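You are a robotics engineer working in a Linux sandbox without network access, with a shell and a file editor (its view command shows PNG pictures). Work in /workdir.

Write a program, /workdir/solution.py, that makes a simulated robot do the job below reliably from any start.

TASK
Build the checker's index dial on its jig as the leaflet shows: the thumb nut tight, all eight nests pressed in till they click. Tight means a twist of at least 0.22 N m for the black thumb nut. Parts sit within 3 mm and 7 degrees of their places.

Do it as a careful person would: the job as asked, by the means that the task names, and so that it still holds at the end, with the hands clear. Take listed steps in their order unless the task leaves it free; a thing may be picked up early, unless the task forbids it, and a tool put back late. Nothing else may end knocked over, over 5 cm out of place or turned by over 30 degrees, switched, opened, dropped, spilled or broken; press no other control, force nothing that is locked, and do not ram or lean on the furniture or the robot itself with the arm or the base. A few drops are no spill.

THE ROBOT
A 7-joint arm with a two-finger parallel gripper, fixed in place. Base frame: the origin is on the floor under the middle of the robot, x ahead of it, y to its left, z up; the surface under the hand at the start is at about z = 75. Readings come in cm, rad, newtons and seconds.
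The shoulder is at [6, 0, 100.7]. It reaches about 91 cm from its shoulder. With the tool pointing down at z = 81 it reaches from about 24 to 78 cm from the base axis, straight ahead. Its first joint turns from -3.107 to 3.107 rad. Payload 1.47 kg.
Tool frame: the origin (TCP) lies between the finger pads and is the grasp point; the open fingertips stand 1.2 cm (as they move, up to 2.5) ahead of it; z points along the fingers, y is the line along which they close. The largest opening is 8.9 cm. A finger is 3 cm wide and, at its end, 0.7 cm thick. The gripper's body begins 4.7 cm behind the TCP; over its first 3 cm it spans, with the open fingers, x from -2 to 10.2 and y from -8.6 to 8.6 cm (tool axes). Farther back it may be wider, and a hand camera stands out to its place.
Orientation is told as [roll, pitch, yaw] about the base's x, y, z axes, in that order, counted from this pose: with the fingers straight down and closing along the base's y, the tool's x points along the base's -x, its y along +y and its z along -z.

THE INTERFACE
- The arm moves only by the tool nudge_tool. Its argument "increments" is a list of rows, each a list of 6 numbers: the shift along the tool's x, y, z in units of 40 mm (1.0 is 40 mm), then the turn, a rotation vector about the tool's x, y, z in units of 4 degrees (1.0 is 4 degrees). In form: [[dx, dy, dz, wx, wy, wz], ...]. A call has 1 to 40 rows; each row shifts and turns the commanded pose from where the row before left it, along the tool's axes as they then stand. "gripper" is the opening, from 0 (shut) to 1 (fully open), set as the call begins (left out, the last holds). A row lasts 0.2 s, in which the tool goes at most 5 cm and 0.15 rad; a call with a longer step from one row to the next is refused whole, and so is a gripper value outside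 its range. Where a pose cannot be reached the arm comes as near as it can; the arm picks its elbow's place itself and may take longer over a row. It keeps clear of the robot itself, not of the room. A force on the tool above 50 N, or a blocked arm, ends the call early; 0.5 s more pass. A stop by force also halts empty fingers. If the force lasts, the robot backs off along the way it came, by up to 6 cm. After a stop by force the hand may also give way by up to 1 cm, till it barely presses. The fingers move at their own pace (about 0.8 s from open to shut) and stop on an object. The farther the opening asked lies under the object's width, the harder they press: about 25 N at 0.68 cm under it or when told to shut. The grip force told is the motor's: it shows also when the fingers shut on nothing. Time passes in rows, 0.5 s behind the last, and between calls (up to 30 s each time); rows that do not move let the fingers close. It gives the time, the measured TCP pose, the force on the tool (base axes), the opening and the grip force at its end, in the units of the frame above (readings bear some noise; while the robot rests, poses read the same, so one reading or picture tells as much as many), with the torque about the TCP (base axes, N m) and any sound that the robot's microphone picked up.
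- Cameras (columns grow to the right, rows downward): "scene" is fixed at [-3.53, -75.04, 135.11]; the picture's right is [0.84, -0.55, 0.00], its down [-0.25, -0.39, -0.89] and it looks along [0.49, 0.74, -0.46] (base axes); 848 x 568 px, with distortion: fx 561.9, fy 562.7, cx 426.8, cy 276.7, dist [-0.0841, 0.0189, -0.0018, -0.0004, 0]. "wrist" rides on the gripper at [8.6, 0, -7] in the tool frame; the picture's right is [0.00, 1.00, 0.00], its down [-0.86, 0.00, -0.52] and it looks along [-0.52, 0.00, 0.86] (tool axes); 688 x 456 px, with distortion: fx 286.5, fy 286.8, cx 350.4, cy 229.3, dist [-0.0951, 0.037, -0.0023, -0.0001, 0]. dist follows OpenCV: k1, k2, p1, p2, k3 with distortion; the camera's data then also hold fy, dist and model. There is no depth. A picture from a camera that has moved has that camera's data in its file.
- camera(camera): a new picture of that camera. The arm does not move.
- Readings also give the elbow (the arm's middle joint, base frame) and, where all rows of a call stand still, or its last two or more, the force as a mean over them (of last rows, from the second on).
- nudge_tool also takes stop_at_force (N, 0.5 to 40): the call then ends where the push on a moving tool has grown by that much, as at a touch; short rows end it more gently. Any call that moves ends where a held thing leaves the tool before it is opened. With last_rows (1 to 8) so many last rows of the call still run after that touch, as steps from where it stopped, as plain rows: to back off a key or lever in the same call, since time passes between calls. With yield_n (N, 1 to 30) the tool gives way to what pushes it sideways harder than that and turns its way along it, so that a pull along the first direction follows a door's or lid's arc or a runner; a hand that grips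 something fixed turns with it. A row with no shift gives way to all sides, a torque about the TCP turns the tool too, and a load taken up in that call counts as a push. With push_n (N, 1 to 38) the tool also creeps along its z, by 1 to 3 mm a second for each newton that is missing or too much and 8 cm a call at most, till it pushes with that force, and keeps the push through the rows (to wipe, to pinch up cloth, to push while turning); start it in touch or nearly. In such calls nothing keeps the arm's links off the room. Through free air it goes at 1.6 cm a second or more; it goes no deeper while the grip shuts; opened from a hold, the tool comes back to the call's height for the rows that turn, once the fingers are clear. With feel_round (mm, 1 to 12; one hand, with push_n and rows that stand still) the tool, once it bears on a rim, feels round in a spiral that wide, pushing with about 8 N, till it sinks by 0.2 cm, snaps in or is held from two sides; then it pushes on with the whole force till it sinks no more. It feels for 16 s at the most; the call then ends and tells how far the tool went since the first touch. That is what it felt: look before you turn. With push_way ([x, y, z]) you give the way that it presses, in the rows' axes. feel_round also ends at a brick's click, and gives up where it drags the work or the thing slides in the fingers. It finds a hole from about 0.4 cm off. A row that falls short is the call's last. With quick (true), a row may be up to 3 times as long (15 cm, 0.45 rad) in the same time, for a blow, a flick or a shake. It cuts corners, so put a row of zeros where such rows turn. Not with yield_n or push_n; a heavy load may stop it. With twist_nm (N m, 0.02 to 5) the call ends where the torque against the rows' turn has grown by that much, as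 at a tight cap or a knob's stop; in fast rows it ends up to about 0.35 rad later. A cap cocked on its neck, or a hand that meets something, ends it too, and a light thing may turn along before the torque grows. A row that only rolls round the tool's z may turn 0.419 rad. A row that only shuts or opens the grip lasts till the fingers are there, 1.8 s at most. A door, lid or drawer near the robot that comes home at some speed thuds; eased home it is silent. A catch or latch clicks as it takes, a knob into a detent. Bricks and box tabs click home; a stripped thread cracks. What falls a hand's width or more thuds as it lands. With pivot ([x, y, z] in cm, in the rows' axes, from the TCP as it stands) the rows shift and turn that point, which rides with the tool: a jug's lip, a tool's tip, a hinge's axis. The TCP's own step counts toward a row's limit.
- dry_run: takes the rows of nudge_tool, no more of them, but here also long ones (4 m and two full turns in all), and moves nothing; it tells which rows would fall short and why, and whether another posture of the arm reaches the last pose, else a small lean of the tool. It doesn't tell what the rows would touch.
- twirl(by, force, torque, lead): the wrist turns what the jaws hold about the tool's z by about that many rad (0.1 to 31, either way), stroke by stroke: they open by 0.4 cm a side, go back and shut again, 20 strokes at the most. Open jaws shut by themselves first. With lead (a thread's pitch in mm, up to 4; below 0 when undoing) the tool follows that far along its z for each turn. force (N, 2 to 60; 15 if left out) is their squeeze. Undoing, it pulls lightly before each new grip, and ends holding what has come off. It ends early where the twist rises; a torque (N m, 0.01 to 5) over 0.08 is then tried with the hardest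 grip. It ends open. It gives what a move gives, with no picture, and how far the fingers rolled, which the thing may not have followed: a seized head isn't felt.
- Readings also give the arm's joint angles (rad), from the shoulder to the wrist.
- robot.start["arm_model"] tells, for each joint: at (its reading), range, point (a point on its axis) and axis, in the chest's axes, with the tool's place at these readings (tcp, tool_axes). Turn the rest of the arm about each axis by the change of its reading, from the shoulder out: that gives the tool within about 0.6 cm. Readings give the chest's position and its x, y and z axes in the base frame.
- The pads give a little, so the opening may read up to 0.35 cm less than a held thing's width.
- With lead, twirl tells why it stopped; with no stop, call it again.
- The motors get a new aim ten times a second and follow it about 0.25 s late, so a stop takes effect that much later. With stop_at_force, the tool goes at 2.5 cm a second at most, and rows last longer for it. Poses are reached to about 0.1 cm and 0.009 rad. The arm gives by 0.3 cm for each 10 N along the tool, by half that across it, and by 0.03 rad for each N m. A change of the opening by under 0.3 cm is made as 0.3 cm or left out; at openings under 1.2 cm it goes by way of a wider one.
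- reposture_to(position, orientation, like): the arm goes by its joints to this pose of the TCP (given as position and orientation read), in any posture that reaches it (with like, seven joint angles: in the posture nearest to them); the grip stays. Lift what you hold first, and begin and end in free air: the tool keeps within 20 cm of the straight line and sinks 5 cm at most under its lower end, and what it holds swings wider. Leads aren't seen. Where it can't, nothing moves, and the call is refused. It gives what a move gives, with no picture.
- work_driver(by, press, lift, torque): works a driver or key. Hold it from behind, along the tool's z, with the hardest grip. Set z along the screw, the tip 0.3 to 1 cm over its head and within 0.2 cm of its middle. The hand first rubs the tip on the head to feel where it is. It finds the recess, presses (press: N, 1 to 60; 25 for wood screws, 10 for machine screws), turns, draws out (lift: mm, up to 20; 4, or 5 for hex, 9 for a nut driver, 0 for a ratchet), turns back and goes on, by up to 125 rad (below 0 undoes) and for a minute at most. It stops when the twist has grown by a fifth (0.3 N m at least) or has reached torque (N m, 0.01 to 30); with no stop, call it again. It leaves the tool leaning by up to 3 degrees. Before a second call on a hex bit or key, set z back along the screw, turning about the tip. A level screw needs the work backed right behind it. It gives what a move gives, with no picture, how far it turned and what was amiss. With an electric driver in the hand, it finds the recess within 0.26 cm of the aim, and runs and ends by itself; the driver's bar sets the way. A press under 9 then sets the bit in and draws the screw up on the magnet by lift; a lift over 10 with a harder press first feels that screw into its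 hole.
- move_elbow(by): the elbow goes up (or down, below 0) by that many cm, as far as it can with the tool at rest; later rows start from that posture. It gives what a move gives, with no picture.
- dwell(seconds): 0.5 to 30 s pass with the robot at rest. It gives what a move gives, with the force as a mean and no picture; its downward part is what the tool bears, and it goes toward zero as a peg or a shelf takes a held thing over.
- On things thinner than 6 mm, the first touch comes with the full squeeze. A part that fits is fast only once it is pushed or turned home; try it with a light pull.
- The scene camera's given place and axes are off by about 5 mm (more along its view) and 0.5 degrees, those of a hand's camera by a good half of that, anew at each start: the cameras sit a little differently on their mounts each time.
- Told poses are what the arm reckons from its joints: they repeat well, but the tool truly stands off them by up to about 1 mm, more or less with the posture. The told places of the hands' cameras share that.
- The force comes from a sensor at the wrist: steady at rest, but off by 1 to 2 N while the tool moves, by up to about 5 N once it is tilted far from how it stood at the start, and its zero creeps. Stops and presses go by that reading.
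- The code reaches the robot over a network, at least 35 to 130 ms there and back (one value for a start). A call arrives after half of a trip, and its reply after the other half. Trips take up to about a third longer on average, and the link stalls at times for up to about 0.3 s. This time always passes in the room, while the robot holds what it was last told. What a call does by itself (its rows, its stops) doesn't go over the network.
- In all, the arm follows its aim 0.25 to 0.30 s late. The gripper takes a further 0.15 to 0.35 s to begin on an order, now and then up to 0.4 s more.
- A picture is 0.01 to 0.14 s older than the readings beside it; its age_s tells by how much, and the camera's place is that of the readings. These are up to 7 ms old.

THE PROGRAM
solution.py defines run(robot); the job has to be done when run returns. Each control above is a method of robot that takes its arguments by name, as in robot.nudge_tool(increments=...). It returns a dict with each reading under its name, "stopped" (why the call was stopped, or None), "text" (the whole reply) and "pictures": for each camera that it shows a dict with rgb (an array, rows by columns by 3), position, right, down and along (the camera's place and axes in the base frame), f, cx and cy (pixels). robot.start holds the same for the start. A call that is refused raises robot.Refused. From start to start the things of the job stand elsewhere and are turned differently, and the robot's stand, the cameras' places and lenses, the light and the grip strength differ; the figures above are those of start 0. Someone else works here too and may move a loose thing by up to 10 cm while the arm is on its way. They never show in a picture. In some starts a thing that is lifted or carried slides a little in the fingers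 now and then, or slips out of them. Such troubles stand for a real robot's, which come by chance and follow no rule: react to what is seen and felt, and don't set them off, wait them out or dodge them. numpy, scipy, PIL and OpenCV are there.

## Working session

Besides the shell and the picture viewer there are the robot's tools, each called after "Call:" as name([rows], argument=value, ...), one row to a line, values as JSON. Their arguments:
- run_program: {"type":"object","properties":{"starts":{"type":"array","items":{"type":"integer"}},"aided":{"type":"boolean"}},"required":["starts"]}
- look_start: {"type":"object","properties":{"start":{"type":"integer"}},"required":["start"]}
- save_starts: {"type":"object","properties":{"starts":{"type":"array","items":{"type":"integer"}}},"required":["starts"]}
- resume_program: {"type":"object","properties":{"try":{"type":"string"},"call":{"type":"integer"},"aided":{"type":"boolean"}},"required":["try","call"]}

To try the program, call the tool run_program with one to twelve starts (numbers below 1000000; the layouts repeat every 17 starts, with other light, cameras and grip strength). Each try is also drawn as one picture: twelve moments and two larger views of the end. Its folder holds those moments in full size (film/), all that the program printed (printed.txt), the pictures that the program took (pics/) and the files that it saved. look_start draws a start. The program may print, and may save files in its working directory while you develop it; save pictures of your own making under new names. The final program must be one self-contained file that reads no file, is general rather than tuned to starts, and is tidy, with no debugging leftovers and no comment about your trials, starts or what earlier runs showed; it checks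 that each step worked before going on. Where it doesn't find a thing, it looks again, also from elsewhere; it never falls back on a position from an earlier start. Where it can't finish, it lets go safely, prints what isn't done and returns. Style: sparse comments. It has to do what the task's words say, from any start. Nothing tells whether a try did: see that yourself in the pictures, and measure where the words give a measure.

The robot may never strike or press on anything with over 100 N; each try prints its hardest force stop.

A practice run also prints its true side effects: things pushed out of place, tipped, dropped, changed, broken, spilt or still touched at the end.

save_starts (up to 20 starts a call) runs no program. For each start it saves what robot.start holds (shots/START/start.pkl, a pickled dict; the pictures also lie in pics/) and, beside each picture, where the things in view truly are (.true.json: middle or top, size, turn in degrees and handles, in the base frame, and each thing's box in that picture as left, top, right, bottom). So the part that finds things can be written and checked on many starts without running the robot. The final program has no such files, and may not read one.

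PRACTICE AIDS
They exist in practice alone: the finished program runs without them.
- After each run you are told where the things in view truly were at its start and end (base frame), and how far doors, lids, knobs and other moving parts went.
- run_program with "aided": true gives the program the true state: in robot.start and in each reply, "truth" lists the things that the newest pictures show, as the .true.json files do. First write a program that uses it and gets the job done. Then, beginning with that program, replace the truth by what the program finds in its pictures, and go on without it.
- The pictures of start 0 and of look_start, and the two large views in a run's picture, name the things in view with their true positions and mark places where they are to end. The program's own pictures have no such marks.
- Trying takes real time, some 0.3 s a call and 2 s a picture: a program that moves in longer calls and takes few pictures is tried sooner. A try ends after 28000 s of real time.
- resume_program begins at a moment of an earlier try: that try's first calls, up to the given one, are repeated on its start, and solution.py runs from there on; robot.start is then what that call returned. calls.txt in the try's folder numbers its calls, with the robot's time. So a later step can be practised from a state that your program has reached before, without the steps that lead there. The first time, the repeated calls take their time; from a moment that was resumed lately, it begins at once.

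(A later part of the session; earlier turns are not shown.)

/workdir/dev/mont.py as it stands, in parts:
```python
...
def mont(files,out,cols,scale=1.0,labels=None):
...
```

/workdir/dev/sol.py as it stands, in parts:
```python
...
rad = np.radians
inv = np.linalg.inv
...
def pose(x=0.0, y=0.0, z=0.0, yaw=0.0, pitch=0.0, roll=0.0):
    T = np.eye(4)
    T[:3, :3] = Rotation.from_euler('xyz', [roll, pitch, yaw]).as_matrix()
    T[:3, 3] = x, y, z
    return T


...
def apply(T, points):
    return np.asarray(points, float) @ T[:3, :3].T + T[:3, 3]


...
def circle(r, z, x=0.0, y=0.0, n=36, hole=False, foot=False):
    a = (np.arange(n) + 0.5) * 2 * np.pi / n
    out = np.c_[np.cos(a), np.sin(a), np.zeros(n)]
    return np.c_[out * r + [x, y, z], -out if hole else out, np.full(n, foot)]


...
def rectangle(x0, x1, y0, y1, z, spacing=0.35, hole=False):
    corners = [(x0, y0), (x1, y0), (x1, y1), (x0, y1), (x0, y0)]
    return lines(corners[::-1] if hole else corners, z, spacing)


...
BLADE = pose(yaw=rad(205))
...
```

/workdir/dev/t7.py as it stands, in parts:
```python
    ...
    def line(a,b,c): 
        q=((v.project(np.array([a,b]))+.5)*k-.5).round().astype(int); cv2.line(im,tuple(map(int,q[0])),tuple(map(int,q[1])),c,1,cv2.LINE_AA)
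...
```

```bash
cd /workdir && cat dev/src/c_vision.py dev/t10.py
```

```text
# ---------------------------------------------------------------- vision

class View:
    """A picture of the wrist camera, with the hand's pose when it was taken."""

    def __init__(self, picture, tool, opening):
        self.rgb = cv2.GaussianBlur(picture['rgb'].astype(np.float32), (0, 0), 0.7)
        self.focal = np.array([picture['f'], picture['fy']])
        self.centre = np.array([picture['cx'], picture['cy']])
        self.dist = picture['dist']
        self.told = pose(*picture['position'])
        axes = np.array([picture['right'], picture['down'], picture['along']], float).T
        self.told[:3, :3] = Rotation.from_matrix(axes).as_matrix()
        self.T = self.told
        self.tool = tool
        self.screens = [s.grown(0.06).at(tool) for s in hand_solids(round(opening, 1))]

    def mount(self, error, offset=(0, 0, 0)):
        self.T = pose(*offset) @ nudged(self.told, error, self.told[:3, :3])

    def project(self, points):
        q = (points - self.T[:3, 3]) @ self.T[:3, :3]
        x, y = np.moveaxis(q[..., :2] / np.maximum(q[..., 2:], 0.5), -1, 0)
        k1, k2, p1, p2, k3 = self.dist
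        r2 = x * x + y * y
        gain = 1 + r2 * (k1 + r2 * (k2 + r2 * k3))
        bent = [x * gain + 2 * p1 * x * y + p2 * (r2 + 2 * x * x), y * gain + p1 * (r2 + 2 * y * y) + 2 * p2 * x * y]
        return np.stack(bent, -1) * self.focal + self.centre

    def sees(self, points, screens=()):
        eye, pixels = self.T[:3, 3], self.project(points)
        shown = ((pixels > 5) & (pixels < np.array(self.rgb.shape[1::-1]) - 6)).all(-1)
        shown &= (points - eye) @ self.T[:3, 2] > 0.5 * norm(points - eye, axis=-1)
        for solid in [*self.screens, *screens]:
            shown[shown] = ~solid.hides(eye, points[shown])
        return shown

    def sample(self, pixels):
        return cv2.remap(self.rgb, pixels.astype(np.float32), None, cv2.INTER_CUBIC)

    def edges(self, outline, T, reach, screens=()):
        """Looks across each visible point of the outline for the strongest edge within reach pixels."""
        points, out = apply(T, outline[:, :3]), outline[:, 3:6] @ T[:3, :3].T
        sight = self.T[:3, 3] - points
        facing = (sight * out).sum(1) > 0.3 * norm(sight, axis=1)
        shown = np.flatnonzero(self.sees(points, screens) & (facing | (outline[:, 6] == 0)))
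        if not len(shown):
            return shown, np.zeros((0, 2)), np.zeros((0, 2)), np.zeros(0, bool)
        points, pixels = points[shown], self.project(points[shown])
        along = self.project(points + 0.01 * np.cross(T[:3, 2], out[shown])) - pixels
        across = along[:, ::-1] * [1, -1] / (norm(along, axis=1, keepdims=True) + 1e-12)
        steps = np.arange(-reach - 1, reach + 1.01, 0.25)
        profile = self.sample(pixels[:, None] + across[:, None] * steps[:, None])
        slope, steps = norm(profile[:, 4:] - profile[:, :-4], axis=2), steps[3:-3]
        before, here, after = slope[:, :-2], slope[:, 1:-1], slope[:, 2:]
        peaks = np.where((here >= before) & (here > after), here, 0)
        best = np.arange(len(shown)), np.argmax(np.sqrt(peaks) * np.exp(-0.5 * (steps / reach) ** 2), axis=1)
        bend = np.minimum(before[best] - 2 * here[best] + after[best], -1e-6)
        shift = steps[best[1]] + 0.25 * np.clip(0.5 * (before[best] - after[best]) / bend, -1, 1)
        floor = np.maximum(4.0, 0.04 * profile.mean((1, 2)))
        return shown, pixels + across * shift[:, None], across, peaks[best] > floor


def misfit(views, found, outline, T):
    return [((v.project(apply(T, outline[shown, :3])) - at) * across).sum(1)[good]
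            for v, (shown, at, across, good) in zip(views, found)]


def fit(views, kind, guess, spread, reaches=(5, 3, 2), screens=(), axes=np.eye(3)):
    """Fits the outline to the edges. Gives the pose and the share of its visible points that lie on an edge.

    spread tells how far each of the six freedoms may be expected to stray from the guess."""
    spread = np.array(spread, float)
    free = np.eye(6)[:, spread > 0] * spread[spread > 0]
    x = np.zeros(free.shape[1])
    for reach in reaches:
        found = [v.edges(kind.outline, nudged(guess, free @ x, axes), reach, screens) for v in views]

        def residuals(x):
            return np.concatenate(misfit(views, found, kind.outline, nudged(guess, free @ x, axes)) + [0.5 * x])
        x = least_squares(residuals, x, loss='cauchy', f_scale=max(0.5, reach / 4), max_nfev=12).x
    T = nudged(guess, free @ x, axes)
    visible = sum(len(f[0]) for f in found)
    close = sum((np.abs(r) < 1).sum() for r in misfit(views, found, kind.outline, T))
    return T, close / max(visible, 0.4 * len(kind.outline))


def calibrate(views, jig):
    """Finds the camera's mounting error together with the jig's pose, from views of it from several sides."""
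    spread = np.array([0.5, 0.5, 0.8, 0.008, 0.008, 0.008, 1, 1, 0.1])
    # The told camera places are tied to the told TCP by a lever and a small constant offset.
    lever = np.vstack([np.c_[v.told[:3, :3], np.eye(3)[:, :2]] for v in views])
    apart = np.concatenate([v.tool[:3, 3] - v.told[:3, 3] for v in views])
    offset = np.r_[np.linalg.lstsq(lever, apart, rcond=None)[0][3:], 0]

    def settle(x):
        for v in views:
            v.mount(x[:6] * spread[:6], offset)
        return pose(*x[6:8], 0) @ jig @ pose(yaw=x[8] * spread[8])
    x = np.zeros(9)
    for reach in (14, 10, 7, 4, 3, 2, 2):
        T = settle(x)
        found = [v.edges(JIG.outline, T, reach) for v in views]
        x = least_squares(lambda x: np.concatenate(misfit(views, found, JIG.outline, settle(x)) + [0.5 * x]),
                          x, loss='cauchy', f_scale=max(0.4, reach / 4), max_nfev=15).x
    T = settle(x)
    shares = [(np.abs(r) < 1).sum() / max(len(f[0]), 1) for r, f in zip(misfit(views, found, JIG.outline, T), found)]
    return (x[:6] * spread[:6], offset), T, min(shares)


def plane_grid(frame, area, z, cell):
    x, y = np.meshgrid(np.arange(area[0], area[1], cell), np.arange(area[2], area[3], cell))
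    return apply(frame, np.stack([x, y, np.full_like(x, z)], -1))


def search(views, kind, frame, area, screens=(), yaws=None, count=4, cell=0.2):
    """Matches the kind's outline all over an area of the frame's plane. Gives the best (score, pose) pairs."""
    grid = plane_grid(frame, area, kind.level, cell)
    slopes, weights = np.zeros(grid.shape[:2] + (2,), np.float32), np.full(grid.shape[:2], 1e-9, np.float32)
    for v in views:
        flat = cv2.GaussianBlur(v.sample(v.project(grid)) @ np.float32(kind.channel), (0, 0), 0.8)
        slope = np.dstack([cv2.Sobel(flat, -1, 1, 0), cv2.Sobel(flat, -1, 0, 1)]) / 8
        weight = v.sees(grid, screens) * (30 / norm(grid - v.T[:3, 3], axis=-1)) ** 4
        slopes += slope / (norm(slope, axis=2, keepdims=True) + 3) * weight[..., None]
        weights += weight
    slopes /= weights[..., None]
    outline = kind.outline[(np.abs(kind.outline[:, 2] - kind.level) < 1) & (kind.outline[:, 6] == 0)]
    half = int(norm(outline[:, :2], axis=1).max() / cell) + 1
    if yaws is None:
        yaws = np.arange(0, max(kind.period, 1e-3), min(rad(10), 2.5 / half))
    best, best_yaw = np.zeros_like(weights), np.zeros_like(weights)
    for yaw in yaws:
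        turn = pose(yaw=yaw)[:2, :2]
        column, row = (np.round(outline[:, :2] @ turn.T / cell).astype(int) + half).T
        kernel = np.zeros((2 * half + 1, 2 * half + 1, 2), np.float32)
        np.add.at(kernel, (row, column), -outline[:, 3:5] @ turn.T / len(outline))
        score = sum(cv2.filter2D(slopes[..., k], -1, kernel[..., k], borderType=cv2.BORDER_CONSTANT) for k in (0, 1))
        best_yaw[score > best] = yaw
        best = np.maximum(best, score)
    hits = []
    for _ in range(count):
        _, score, _, (column, row) = cv2.minMaxLoc(best)
        hits.append((score, pose(*grid[row, column, :2], frame[2, 3], yaw_of(frame) + best_yaw[row, column])))
        cv2.circle(best, (column, row), int(1.8 / cell), 0, -1)
    return hits


def face_colour(views, kind, T, screens=()):
    rim = kind.outline[(kind.outline[:, 2] == kind.level) & (kind.outline[:, 6] == 0)]
    points = apply(T, rim[:, :3] - 0.25 * rim[:, 3:6])
    samples = [v.sample(v.project(points)[None])[0][v.sees(points, screens)] for v in views]
    return np.median(np.vstack(samples + [np.zeros((1, 3))]), axis=0)


import sys,glob,time,pickle,json; sys.path.insert(0,'dev')
from sol import *
np.set_printoptions(precision=2,suppress=True,linewidth=170)
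J=pickle.load(open('dev/J.pkl','rb'))
names={THRUST_RING:'bronze',HUB:'hub',DIAL:'index',CLAMP_RING:'clamp',NUT:'nut',GATE:'gate',BLOCK:'dowel',NEST:'nest'}
res={k:[] for k in names}
for s in range(17):
    L=pickle.load(open(glob.glob(f'runs/00[56]_start{s}/log.pkl')[0],'rb'))
    V=[]
    for c in L[:4]:
        T=np.eye(4); T[:3,:3]=c['R']; T[:3,3]=c['tcp']; V.append(View(c,T,8.87))
    t=time.time()
    h=search(V,JIG,pose(z=BENCH),(10,80,-50,70),cell=.35,count=2)
    m,jig,q=calibrate([v for v in V if v.sees(apply(h[0][1],JIG.outline[:,:3])).mean()>.5],h[0][1])
    for v in V: v.mount(m[0])
    lf=search(V,LEAFLET,jig,(-45,20,3,22),yaws=rad(np.arange(-6,6.1,1)),count=1)[0]; ms=search(V,MAST,jig,(12,45,5,28),yaws=[0],count=1)[0]
    print(s,'jig',round(h[0][0],2),round(h[1][0],2),round(q,2),'leaf',round(lf[0],2),(inv(jig)@lf[1])[:2,3],np.degrees(yaw_of(inv(jig)@lf[1])).round(),'mast',round(ms[0],2),(inv(jig)@ms[1])[:2,3],round(time.time()-t,1))
    scr=[x.at(lf[1]) for x in LEAFLET.solids]+[x.at(ms[1]) for x in MAST.solids]
    tr=[t for c in ('scene','wrist') for t in json.load(open(f'shots/{s}/pics/000_{c}.true.json'))['things']]+[t for c in L for t in c['truth']]
    for k,n in names.items():
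        P=np.unique(np.array([t['centre'][:2] for t in tr if n in t['name']]),axis=0)
        if k is BLOCK: P=P.mean(0)[None]
        for sc,T in search(V,k,raised(jig,.3 if k is NEST else 0),(-47,52,-22,32),scr,count=10 if k is NEST else 3):
            T,q=fit(V,k,T,[.5,.5,0,0,0,.1 if k.period else 0],(3,2),scr); e=norm(P-T[:2,3],axis=1).min()
            res[k].append((s,sc,q,e,*face_colour(V,k,T,scr)))
pickle.dump({k.name:np.array(v) for k,v in res.items()},open('dev/res.pkl','wb'))
for k,r in res.items():
    r=np.array(r); g=r[r[:,3]<1]; b=r[r[:,3]>=1]; b=b[np.argsort(-b[:,1]*b[:,2])]
    print(k.name,'found',len(g),'missing',set(range(17))-set(g[:,0].astype(int)),'err',g[:,3].mean().round(2),g[:,3].max().round(2)); print(g[np.argsort(g[:,1]*g[:,2])][:3]); print(' false',b[:3])
```

```bash
cd /workdir && cat dev/base.py dev/mont.py && python - <<'E'
import pickle,numpy as np
np.set_printoptions(precision=2,suppress=True,linewidth=170)
res=pickle.load(open('dev/res.pkl','rb'))
for k in ('gate','dowel block','nest','thumb nut'):
    r=res[k]; th=4 if k=='gate' else 1
    g=r[r[:,3]<th]; b=r[r[:,3]>=th]; b=b[np.argsort(-b[:,1]*b[:,2])]
    print(k,len(g),set(range(17))-set(g[:,0].astype(int)));print(g[np.argsort(g[:,1]*g[:,2])][:5]); print(' false');print(b[:5])
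E
cat shots/0/pics/000_scene.true.json | python -c "
import json,sys
d=json.load(sys.stdin)
for t in d['things']: print(t)
"
```

```text
import numpy as np, cv2, pickle
from scipy.spatial.transform import Rotation as Rot
R0=np.diag([-1.,1.,-1.])
def rot_of(o): return Rot.from_euler('xyz',o).as_matrix()@R0
def down(yaw,pitch=0.,roll=0.): return rot_of([roll,pitch,yaw])
def wrap(a): return (a+np.pi)%(2*np.pi)-np.pi
class Arm:
    def __init__(s,robot):
        s.r=robot; s.take(robot.start); s.log=[]
    def take(s,d):
        s.d=d
        s.p=np.array(d['position'],float); s.R=rot_of(d['orientation']); s.q=np.array(d['joint angles'])
        g=np.arctan2(s.p[1],s.p[0])+np.pi-s.q[6]
        s.yaw=g+wrap(d['orientation'][2]-g)
        return d
    def legal(s,p,yaw):
        az=np.arctan2(p[1],p[0]); return az+(yaw-az)%(2*np.pi)
    def go(s,p,yaw=None,pitch=0.,step=4.0,turn=0.14,**kw):
        p=np.array(p,float)
        yaw=s.yaw if yaw is None else s.legal(p,yaw)
        Rg=down(yaw,pitch); T0=down(s.yaw).T@s.R; T1=down(yaw).T@Rg
        rv=Rot.from_matrix(T0.T@T1).as_rotvec()
        n=max(1,int(np.ceil(max(np.linalg.norm(p-s.p)/step,(abs(yaw-s.yaw)+np.linalg.norm(rv))/turn))))
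        rows=[];Rc=s.R
        for i in range(1,n+1):
            Rn=down(s.yaw+(yaw-s.yaw)*i/n)@T0@Rot.from_rotvec(rv*i/n).as_matrix()
            rows.append([float(v) for v in list(Rc.T@(p-s.p)/n/4)+list(np.degrees(Rot.from_matrix(Rc.T@Rn).as_rotvec())/4)]); Rc=Rn
        for i in range(0,len(rows),40):
            d=s.take(s.r.nudge_tool(increments=rows[i:i+40],**kw))
        return d
    def pic(s,name='wrist',tag=None):
        d=s.r.camera(camera=name); c=d['pictures'][name]
        c=dict(c); c['tcp']=s.p.copy(); c['R']=s.R.copy(); c['truth']=d.get('truth'); c['tag']=tag; c['q']=s.q
        s.log.append(c)
        return c
    def save(s): pickle.dump(s.log,open('log.pkl','wb'))
import cv2, numpy as np, sys
def mont(files,out,cols,scale=1.0,labels=None):
    ims=[cv2.imread(f) if isinstance(f,str) else f for f in files]
    ims=[cv2.resize(i,None,fx=scale,fy=scale,interpolation=cv2.INTER_AREA if scale<1 else cv2.INTER_CUBIC) for i in ims]
    h=max(i.shape[0] for i in ims); w=max(i.shape[1] for i in ims)
    rows=(len(ims)+cols-1)//cols
    M=np.zeros((rows*h,cols*w,3),np.uint8)
    for k,i in enumerate(ims):
        if i.ndim==2: i=cv2.cvtColor(i,cv2.COLOR_GRAY2BGR)
        r,c=divmod(k,cols); M[r*h:r*h+i.shape[0],c*w:c*w+i.shape[1]]=i
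        if labels: cv2.putText(M,str(labels[k]),(c*w+4,r*h+18),0,0.6,(0,255,255),2)
    cv2.imwrite(out,M)
gate 18 {2}
[[  3.     0.37   0.49   3.67 179.97 186.71 116.29]
 [ 11.     0.38   0.59   3.34 161.69 163.36  92.45]
 [  7.     0.62   0.68   3.59 222.76 210.29 129.89]
 [ 15.     0.73   0.74   3.25 228.39 217.44 127.8 ]
 [  6.     0.72   0.82   3.28 241.88 236.05 148.66]]
 false
[[  2.     0.81   0.84   6.36 217.49 205.69 102.12]
 [ 12.     0.5    0.66   5.57 212.   212.7  126.96]
 [  7.     0.38   0.73  12.01 111.51 136.53 113.74]
 [  7.     0.39   0.67  13.8  129.86 144.05 122.89]
 [  6.     0.37   0.68   5.96 135.63 157.92 140.38]]
dowel block 16 {2}
[[  7.     0.86   0.7    0.65 192.2  152.06 105.85]
 [  5.     0.81   0.88   0.3  194.86 174.66 136.77]
 [  4.     0.82   0.94   0.35 124.41 104.71  79.59]
 [  1.     0.87   0.93   0.11 216.19 184.09 138.07]
 [ 16.     0.83   0.97   0.3  170.28 143.27 111.12]]
 false
[[  2.     0.9    0.96   3.23 154.44 126.29  93.85]
 [ 16.     0.61   0.74   3.   157.36 135.81 114.82]
 [  0.     0.62   0.66  22.26 108.02 120.58 199.06]
 [  1.     0.54   0.73   2.   202.84 175.03 124.11]
 [  1.     0.55   0.7    2.58 195.36 161.12 118.06]]
nest 128 {2}
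[[  7.     0.84   0.78   0.52 233.08 101.21 109.28]
 [  7.     0.88   0.76   0.58 236.03 112.03 112.33]
 [  7.     0.91   0.76   0.49 241.38 112.94 111.16]
 [  7.     0.9    0.76   0.56 239.53 125.21 126.05]
 [  7.     0.91   0.78   0.51 242.94 135.25 130.14]]
 false
[[  2.     0.92   1.     2.24 230.49 115.23 120.69]
 [  2.     0.91   1.     2.52 228.14 105.9  115.8 ]
 [  2.     0.92   0.99   2.06 231.53 119.84 123.5 ]
 [  2.     0.93   0.98   2.51 226.38  88.06 106.94]
 [  2.     0.93   0.98   2.35 226.42  95.68 113.83]]
thumb nut 2 {0, 2, 3, 4, 5, 6, 7, 8, 9, 11, 12, 13, 14, 15, 16}
[[ 1.    0.53  0.95  0.33 84.98 88.77 86.93]
 [10.    0.64  0.93  0.13 74.52 67.77 63.72]]
 false
[[ 11.     0.61   0.86  17.41 141.78 145.51 140.25]
 [ 13.     0.61   0.74   9.65 132.33 131.08 123.53]
 [  8.     0.58   0.66   8.27 166.93 167.66 161.85]
 [  1.     0.63   0.57  12.1  169.6  174.32 166.7 ]
 [  0.     0.59   0.6   66.74  99.4  116.42 183.  ]]
{'name': 'bronze thrust ring', 'centre': [27.2, -2.9, 75.5], 'size': [5.4, 5.4, 1.0], 'yaw': -61.0, 'tilt': 0, 'foot_top_z': [75.0, 76.0], 'box': [334, 364, 367, 388]}
{'name': 'dial hub', 'centre': [27.3, 12.1, 76.2], 'size': [5.6, 5.6, 2.4], 'yaw': 32.0, 'tilt': 0, 'foot_top_z': [75.0, 77.4], 'box': [300, 319, 331, 346]}
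{'name': 'index dial', 'centre': [31.8, 33.0, 76.1], 'size': [17.0, 17.0, 2.2], 'yaw': -91.0, 'tilt': 0, 'foot_top_z': [75.0, 77.2], 'box': [258, 268, 336, 308]}
{'name': 'steel clamp ring', 'centre': [44.5, 21.8, 75.5], 'size': [4.6, 4.6, 1.0], 'yaw': 93.0, 'tilt': 0, 'foot_top_z': [75.0, 76.0], 'box': [361, 285, 377, 299]}
{'name': 'steel dowel', 'centre': [44.5, -17.0, 77.4], 'size': [0.8, 0.8, 3.8], 'yaw': -58.0, 'tilt': 0, 'foot_top_z': [75.5, 79.3], 'box': [479, 366, 485, 381]}
{'name': 'steel dowel', 'centre': [46.8, -20.7, 77.4], 'size': [0.8, 0.8, 3.8], 'yaw': -58.0, 'tilt': 0, 'foot_top_z': [75.5, 79.3], 'box': [505, 373, 511, 388]}
{'name': 'yellow reject gate', 'centre': [58.6, -33.9, 76.0], 'size': [8.1, 4.7, 2.0], 'yaw': 24.0, 'tilt': 0, 'foot_top_z': [75.0, 77.0], 'box': [606, 384, 628, 432]}
{'name': 'red nest', 'centre': [26.9, -15.9, 76.3], 'size': [2.6, 2.6, 2.0], 'yaw': -91.0, 'tilt': 0, 'foot_top_z': [75.3, 77.3], 'box': [377, 406, 395, 425]}
{'name': 'red nest', 'centre': [26.8, -21.1, 76.3], 'size': [2.6, 2.6, 2.0], 'yaw': -91.0, 'tilt': 0, 'foot_top_z': [75.3, 77.3], 'box': [393, 426, 412, 446]}
{'name': 'red nest', 'centre': [26.7, -26.3, 76.3], 'size': [2.6, 2.6, 2.0], 'yaw': -91.0, 'tilt': 0, 'foot_top_z': [75.3, 77.3], 'box': [412, 448, 431, 469]}
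{'name': 'red nest', 'centre': [26.6, -31.5, 76.3], 'size': [2.6, 2.6, 2.0], 'yaw': -91.0, 'tilt': 0, 'foot_top_z': [75.3, 77.3], 'box': [432, 472, 452, 494]}
{'name': 'red nest', 'centre': [32.3, -16.0, 76.3], 'size': [2.6, 2.6, 2.0], 'yaw': -91.0, 'tilt': 0, 'foot_top_z': [75.3, 77.3], 'box': [408, 394, 425, 413]}
{'name': 'red nest', 'centre': [32.2, -21.2, 76.3], 'size': [2.6, 2.6, 2.0], 'yaw': -91.0, 'tilt': 0, 'foot_top_z': [75.3, 77.3], 'box': [425, 413, 443, 433]}
{'name': 'red nest', 'centre': [32.1, -26.4, 76.3], 'size': [2.6, 2.6, 2.0], 'yaw': -91.0, 'tilt': 0, 'foot_top_z': [75.3, 77.3], 'box': [444, 434, 463, 454]}
{'name': 'red nest', 'centre': [32.0, -31.6, 76.3], 'size': [2.6, 2.6, 2.0], 'yaw': -91.0, 'tilt': 0, 'foot_top_z': [75.3, 77.3], 'box': [465, 455, 485, 478]}
{'name': 'black thumb nut', 'centre': [50.4, 48.5, 76.1], 'size': [4.2, 4.2, 2.2], 'yaw': 122.0, 'tilt': 0, 'foot_top_z': [75.0, 77.2], 'box': [335, 235, 351, 247]}
```

View /workdir/start0/pics/000_scene.png

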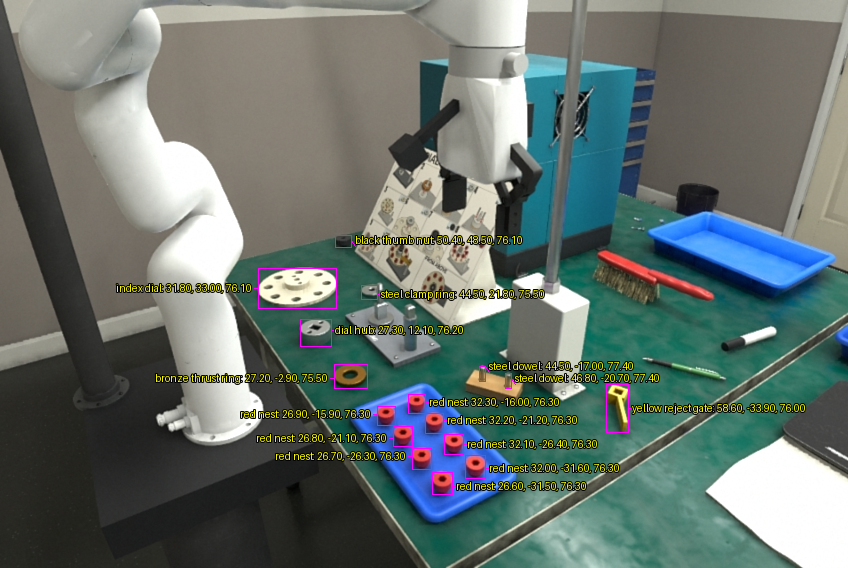

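```bash
cd /workdir && cat > dev/t11.py <<'E'
import sys,glob,pickle,json; sys.path.insert(0,'dev')
from sol import *
from mont import mont
J=pickle.load(open('dev/J.pkl','rb'))
print(J[0])
ALL={}
for s in range(17):
    L=pickle.load(open(glob.glob(f'runs/00[56]_start{s}/log.pkl')[0],'rb'))
    tr=[t for c in ('scene','wrist') for t in json.load(open(f'shots/{s}/pics/000_{c}.true.json'))['things']]+[t for c in L for t in c['truth']]
    u={}
    for t in tr: u[(t['name'],tuple(t['centre']))]=t
    ALL[s]=list(u.values())
    print(s,len(u),J[s])
pickle.dump(ALL,open('dev/ALL.pkl','wb'))
E
python dev/t11.py; ls runs/005_start0; cat runs/005_start0/printed.txt | head -30
```

```text
[39.71099354  9.21558042  4.71438977]
0 16 [39.71099354  9.21558042  4.71438977]
1 16 [32.48874915 38.06734317  5.4952032 ]
2 16 [39.76748275 -6.07963463  4.70875327]
3 17 [44.77034642 14.02314626  4.71499357]
4 16 [36.18488061 41.46748892  5.49292475]
5 16 [44.71298582 -1.06450457  4.70724094]
6 16 [44.70545907  4.09144329  4.71416762]
7 17 [49.96886994  8.48552158  4.70618216]
8 16 [29.05194866 41.52804121  5.49639465]
9 16 [44.80777136 -1.08971404  4.70939182]
10 16 [ 44.7758297  -11.12429661   4.71082748]
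11 16 [46.53401748 38.05353416  5.50007056]
12 16 [36.07759222 41.36827468  5.49271784]
13 16 [35.9367618  41.65543913  5.49747151]
14 17 [44.91083482  3.8784391   4.71009625]
15 16 [39.11259186 45.13497071  5.50251047]
16 16 [ 44.99163767 -11.0057666    4.71078851]
calls.txt
film
film.png
log.pkl
pics
printed.txt
solution.py
```

```bash
cd /workdir && cat > dev/t12.py <<'E'
import sys,glob,pickle,json; sys.path.insert(0,'dev')
from sol import *
from mont import mont
J=pickle.load(open('dev/J.pkl','rb')); ALL=pickle.load(open('dev/ALL.pkl','rb'))
ims=[]
K=4
for s in range(17):
    im=np.full((72*K,104*K,3),255,np.uint8); j=pose(J[s][0],J[s][1],75,J[s][2]); ij=inv(j)
    px=lambda u,v:(int((u+52)*K),int((34-v)*K))
    cv2.rectangle(im,px(-6,5),px(13.5,-5),(120,120,120),1); cv2.rectangle(im,px(22,19.6),px(34.2,13.4),(0,0,0),1); cv2.rectangle(im,px(-31,31),px(11,12),(200,200,200),1)
    b=apply(ij,[6,0,75]); cv2.circle(im,px(*b[:2]),4,(0,0,0),-1); cv2.circle(im,px(*b[:2]),71*K,(200,200,200),1); cv2.circle(im,px(*b[:2]),22*K,(200,200,200),1)
    for t in ALL[s]:
        p=apply(ij,t['centre']); n=t['name']
        c={'bro':(0,120,200),'dia':(150,150,150),'ind':(100,200,200),'ste':(200,100,0),'yel':(0,220,255),'red':(0,0,255),'bla':(0,0,0)}[n[:3]]
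        if n[:3]=='yel':
            T=ij@pose(*t['centre'],rad(t['yaw'])); a=apply(T,[2.75,1,0]); bb=apply(T@pose(2.75,1)@BLADE,[7.4,0,0]); cv2.line(im,px(*a[:2]),px(*bb[:2]),c,2); cv2.circle(im,px(*a[:2]),6,c,-1)
        else: cv2.circle(im,px(*p[:2]),max(2,int(t['size'][0]/2*K)),c,-1)
    ims.append(im)
mont(ims,'dev/m1.png',4,1.0,list(range(17)))
E
python dev/t12.py
```

```text
Traceback (most recent call last):
  File "/workdir/dev/t12.py", line 14, in <module>
    c={'bro':(0,120,200),'dia':(150,150,150),'ind':(100,200,200),'ste':(200,100,0),'yel':(0,220,255),'red':(0,0,255),'bla':(0,0,0)}[n[:3]]
      ~~~~~~~~~~~~~~~~~~~~~~~~~~~~~~~~~~~~~~~~~~~~~~~~~~~~~~~~~~~~~~~~~~~~~~~~~~~~~~~~~~~~~~~~~~~~~~~~~~~~~~~~~~~~~~~~~~~~~~~~~~~~~^^^^^^^
KeyError: 'lea'
```

View /workdir/dev/m1.png

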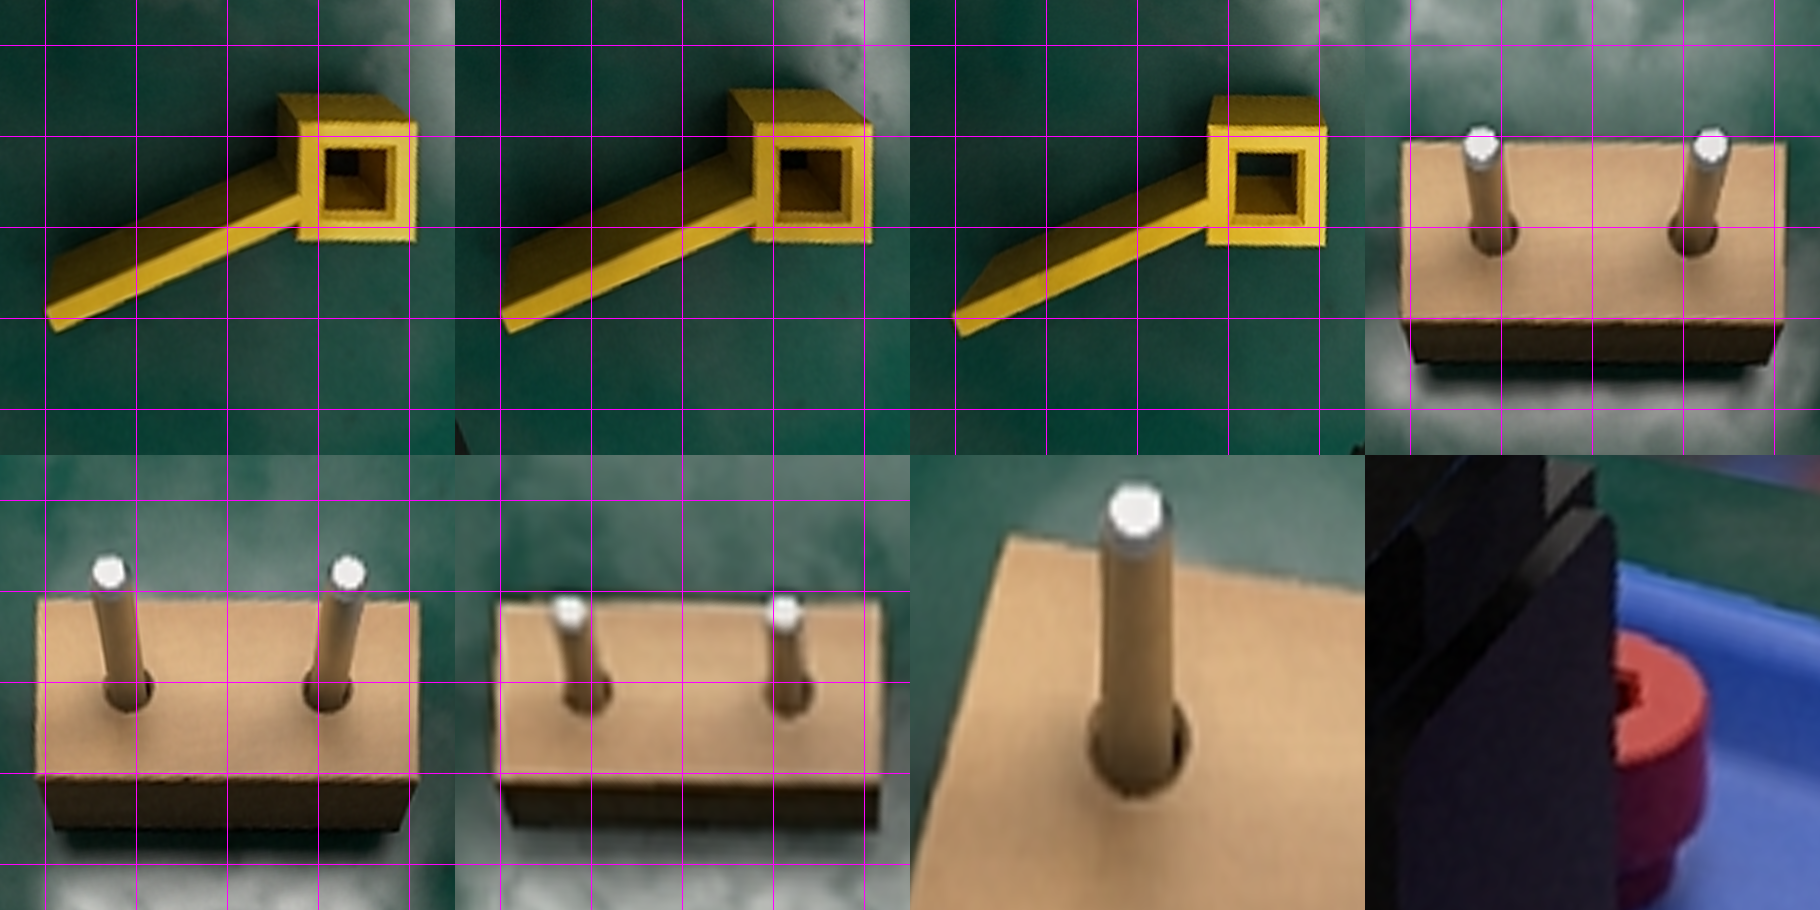

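```bash
cd /workdir && sed -i "s/'bla':(0,0,0)}/'bla':(0,0,0),'lea':None}/; s/        if n\[:3\]=='yel':/        if c is None: print(t); continue\n        if n[:3]=='yel':/" dev/t12.py && python dev/t12.py
```

```text
{'name': 'leaflet', 'centre': [66.1, 27.2, 88.3], 'size': [42.0, 19.3, 26.5], 'yaw': -89.0, 'tilt': 0, 'foot_top_z': [75.0, 101.5], 'box': [195, 190, 563, 426]}Traceback (most recent call last):
  File "/workdir/dev/t12.py", line 14, in <module>
    c={'bro':(0,120,200),'dia':(150,150,150),'ind':(100,200,200),'ste':(200,100,0),'yel':(0,220,255),'red':(0,0,255),'bla':(0,0,0),'lea':None}[n[:3]]
      ~~~~~~~~~~~~~~~~~~~~~~~~~~~~~~~~~~~~~~~~~~~~~~~~~~~~~~~~~~~~~~~~~~~~~~~~~~~~~~~~~~~~~~~~~~~~~~~~~~~~~~~~~~~~~~~~~~~~~~~~~~~~~~~~~~~~~~~~^^^^^^^
KeyError: 'nes'
```

View /workdir/dev/m1.png

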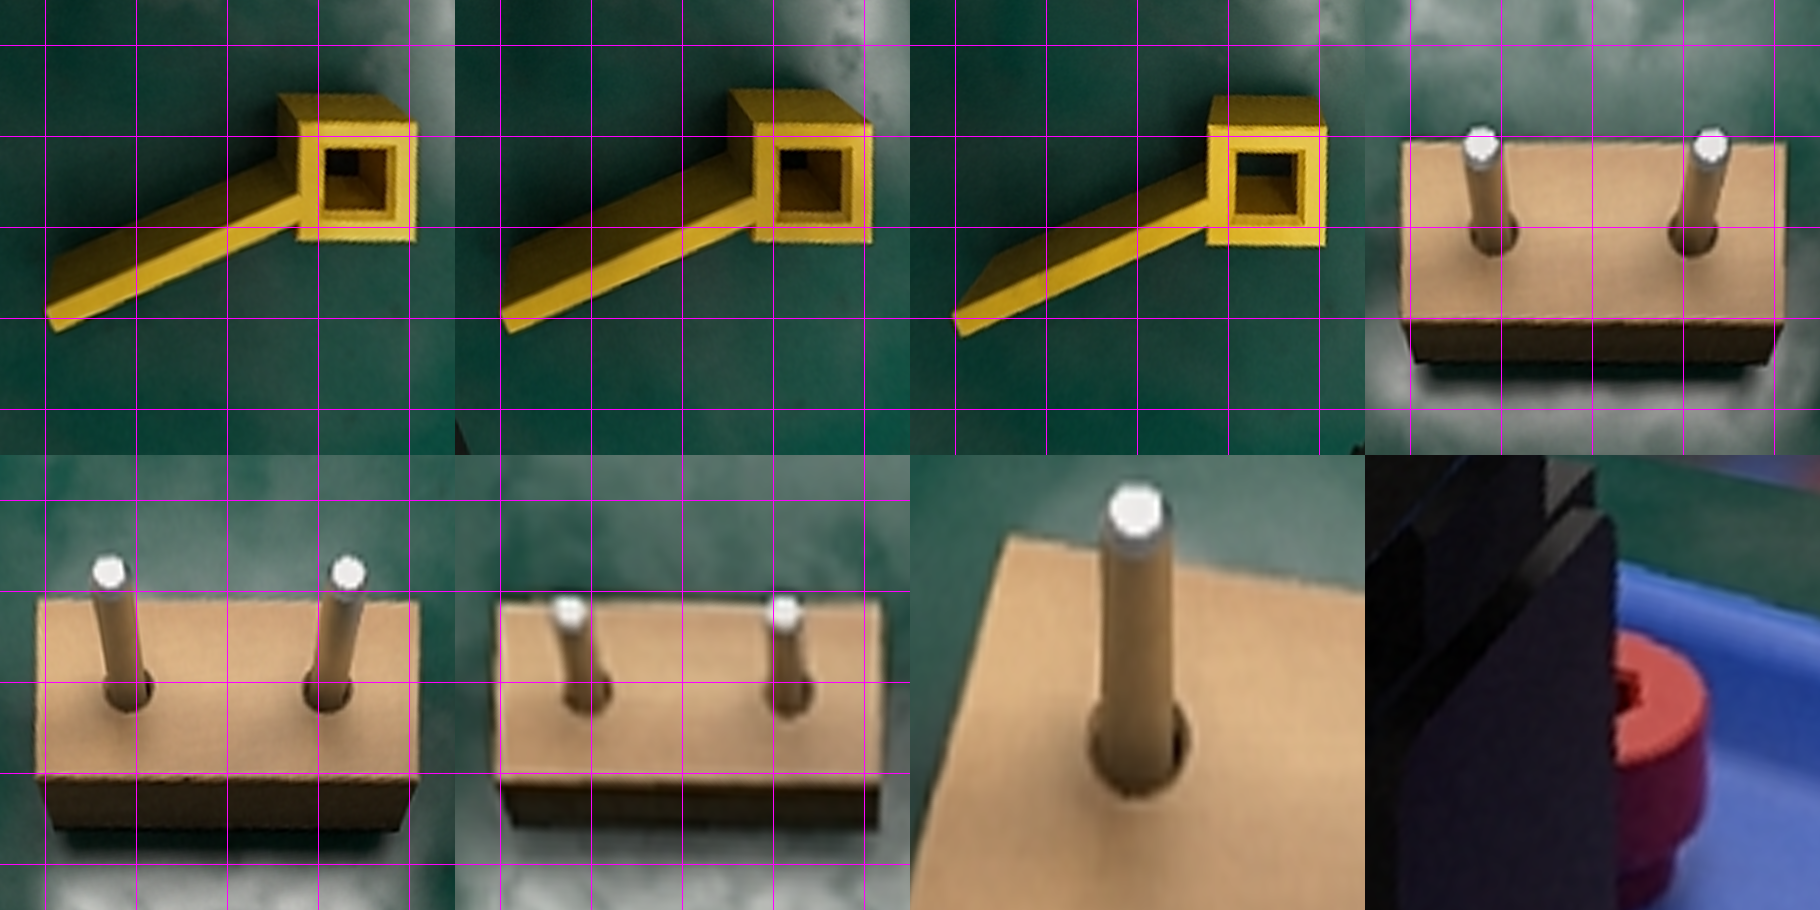

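```bash
cd /workdir && sed -i "s/'lea':None}/'lea':None,'nes':None}/" dev/t12.py && python dev/t12.py && echo OK
```

```text
{'name': 'leaflet', 'centre': [66.1, 27.2, 88.3], 'size': [42.0, 19.3, 26.5], 'yaw': -89.0, 'tilt': 0, 'foot_top_z': [75.0, 101.5], 'box': [195, 190, 563, 426]}
{'name': 'nest tray', 'centre': [40.1, -21.8, 75.7], 'size': [24.6, 14.6, 1.4], 'yaw': -94.0, 'tilt': 0, 'foot_top_z': [75.0, 76.4]}
{'name': 'leaflet', 'centre': [66.4, 15.4, 88.3], 'size': [42.0, 19.3, 26.5], 'yaw': -92.0, 'tilt': 0, 'foot_top_z': [75.0, 101.5]}
OK
```

View /workdir/dev/m1.png

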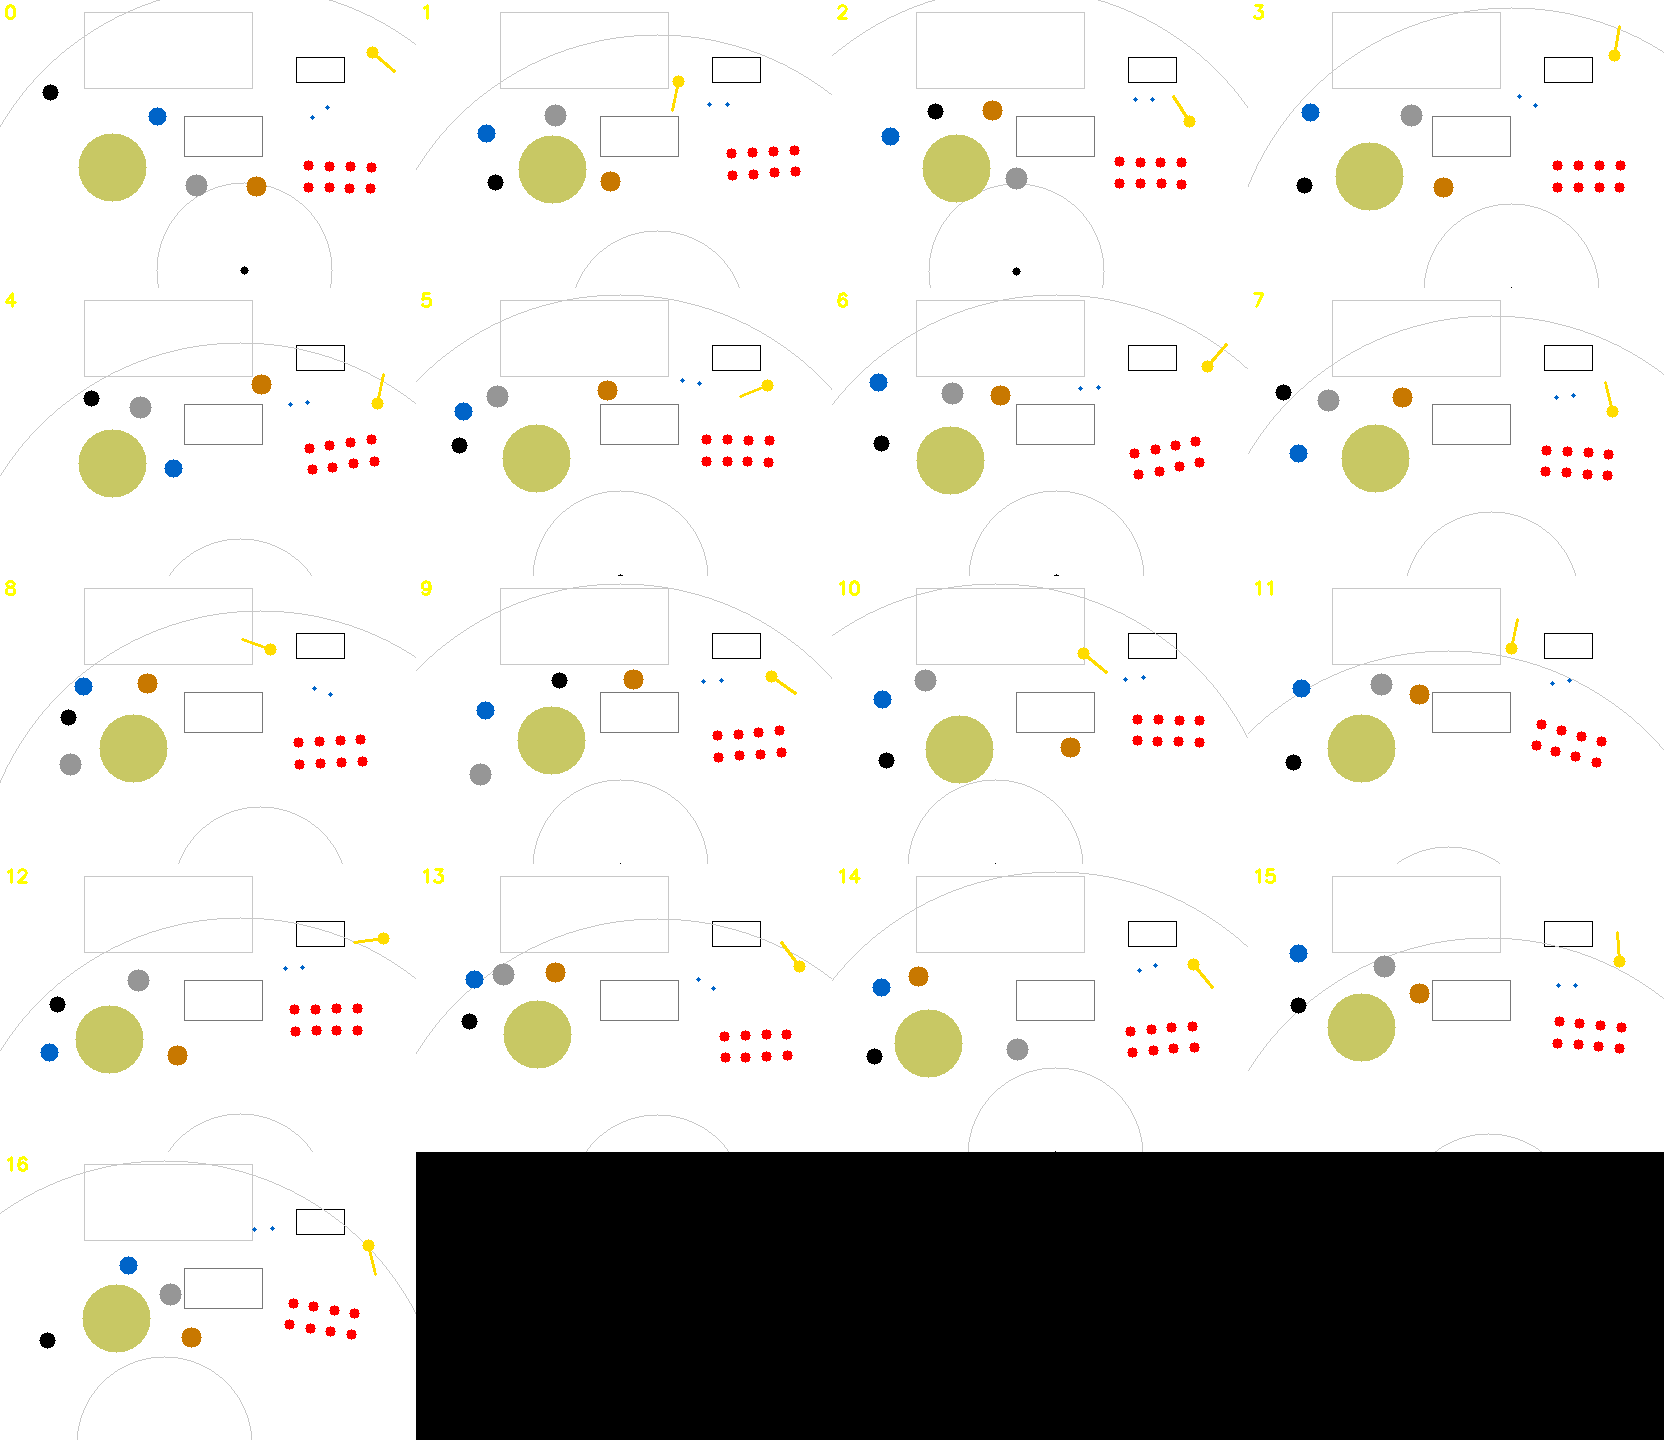

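```bash
cd /workdir && python - <<'E'
import pickle,numpy as np
for s in range(17):
    d=pickle.load(open(f'shots/{s}/start.pkl','rb'))
    if s==0:
        print(d.keys()); print(d['arm_model']); print(d['text'][:1500])
    print(s,d['position'],d['orientation'],d['chest position'],d['joint angles'][6],d['elbow'])
E
```

```text
dict_keys(['stopped', 'text', 't', 'position', 'orientation', 'ft_force', 'wrist_torque', 'finger_gap', 'gripper_force', 'joint angles', 'elbow', 'chest position', 'chest axes', 'pictures', 'arm_model'])
{'at': [-0.57613, -0.27663, -0.18553, 1.88897, -0.04869, 1.52507, 2.38691], 'range': [[-3.05433, 3.05433], [-2.02458, 2.05949], [-3.05433, 3.05433], [-0.05236, 3.15905], [-3.05433, 3.05433], [-1.65806, 3.10669], [-3.05433, 3.05433]], 'point': [[6.0, 0.0, 0.0], [6.0, 0.0, 0.0], [-0.71, 4.36, 28.19], [2.92, 0.84, 29.6], [27.89, -23.07, 35.75], [27.89, -23.07, 35.75], [33.45, -28.25, 26.05]], 'axis': [[0.0, 0.0, 1.0], [0.5448, 0.8386, 0.0], [-0.229, 0.1488, 0.962], [0.6843, 0.7275, 0.0504], [0.7292, -0.6827, -0.046], [0.6835, 0.7299, 0.0018], [0.0009, 0.0016, -1.0]], 'slides': [False, False, False, False, False, False, False], 'tcp': [33.46, -28.23, 11.07], 'tool_axes': [[-1.0, -0.0021, -0.0009], [-0.0021, 1.0, 0.0016], [0.0009, 0.0016, -1.0]]}
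t: 0.0
position: [33.47, -28.19, 111.77]
orientation: [0.002, -0.002, 0.002]
ft_force: [0.0, 0.0, 0.0]
wrist_torque: [0.0, 0.0, 0.0]
finger_gap: 8.87
gripper_force: 0.1
joint angles: [-0.576, -0.278, -0.185, 1.888, -0.049, 1.525, 2.388]
elbow: [2.9, 0.8, 130.3]
chest position: [0.01, 0.01, 100.69]
chest axes: [[1.0, 0.0004, 0.0], [-0.0004, 1.0, 0.0], [0.0, 0.0, 1.0]]
0 [33.47, -28.19, 111.77] [0.002, -0.002, 0.002] [0.01, 0.01, 100.69] 2.388 [2.9, 0.8, 130.3]
1 [44.8, 4.07, 106.61] [0.0, 0.0, 0.0] [0.02, 0.01, 100.69] -2.519 [8.4, -17.1, 125.0]
2 [23.32, -27.71, 106.7] [0.0, 0.0, 0.0] [0.02, -0.0, 100.7] 2.145 [0.31, 8.08, 128.81]
3 [47.48, 24.46, 108.13] [0.0, 0.0, 0.002] [0.01, 0.01, 100.69] -2.609 [10.8, 2.81, 129.91]
4 [16.69, 33.39, 112.85] [0.0, 0.0, 0.0] [0.01, 0.0, 100.69] -1.881 [3.89, -6.41, 129.69]
5 [34.06, -31.36, 112.43] [0.0, 0.0, 0.002] [-0.01, 0.01, 100.72] 2.363 [4.51, -1.49, 130.4]
6 [36.4, 14.48, 111.92] [0.002, 0.0, 0.002] [0.02, -0.0, 100.69] -2.4 [4.39, -12.12, 127.81]
7 [35.47, 39.89, 109.35] [0.0, 0.002, 0.0] [-0.01, 0.0, 100.71] -2.208 [10.29, 5.79, 129.61]
8 [37.83, 9.74, 112.92] [0.0, 0.0, 0.0] [-0.0, 0.01, 100.7] -2.51 [3.23, -12.7, 127.49]
9 [38.8, -25.22, 106.08] [-0.002, 0.0, 0.0] [0.01, 0.03, 100.7] 2.482 [4.99, 0.89, 130.39]
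10 [47.27, -9.58, 112.3] [0.0, 0.0, 0.0] [-0.0, 0.0, 100.71] 2.8 [7.29, 3.6, 130.2]
11 [34.24, 10.69, 110.58] [-0.002, 0.0, 0.0] [0.01, 0.02, 100.71] -2.416 [1.7, -15.0, 126.09]
12 [39.05, 24.86, 108.76] [0.0, 0.0, 0.0] [0.0, 0.0, 100.69] -2.477 [5.4, -1.31, 130.4]
13 [41.99, 22.52, 103.97] [0.0, 0.0, 0.001] [0.0, 0.01, 100.69] -2.543 [6.6, -1.31, 130.39]
14 [35.79, -13.33, 111.77] [0.0, 0.0, 0.0] [0.01, -0.01, 100.71] 2.147 [10.79, 18.31, 123.7]
15 [45.14, 25.85, 103.83] [0.0, 0.0, 0.0] [-0.02, 0.0, 100.7] -2.557 [9.49, 2.31, 130.19]
16 [41.57, -28.74, 113.04] [0.0, -0.002, 0.0] [-0.02, 0.0, 100.69] 2.475 [8.71, -2.7, 130.21]
```

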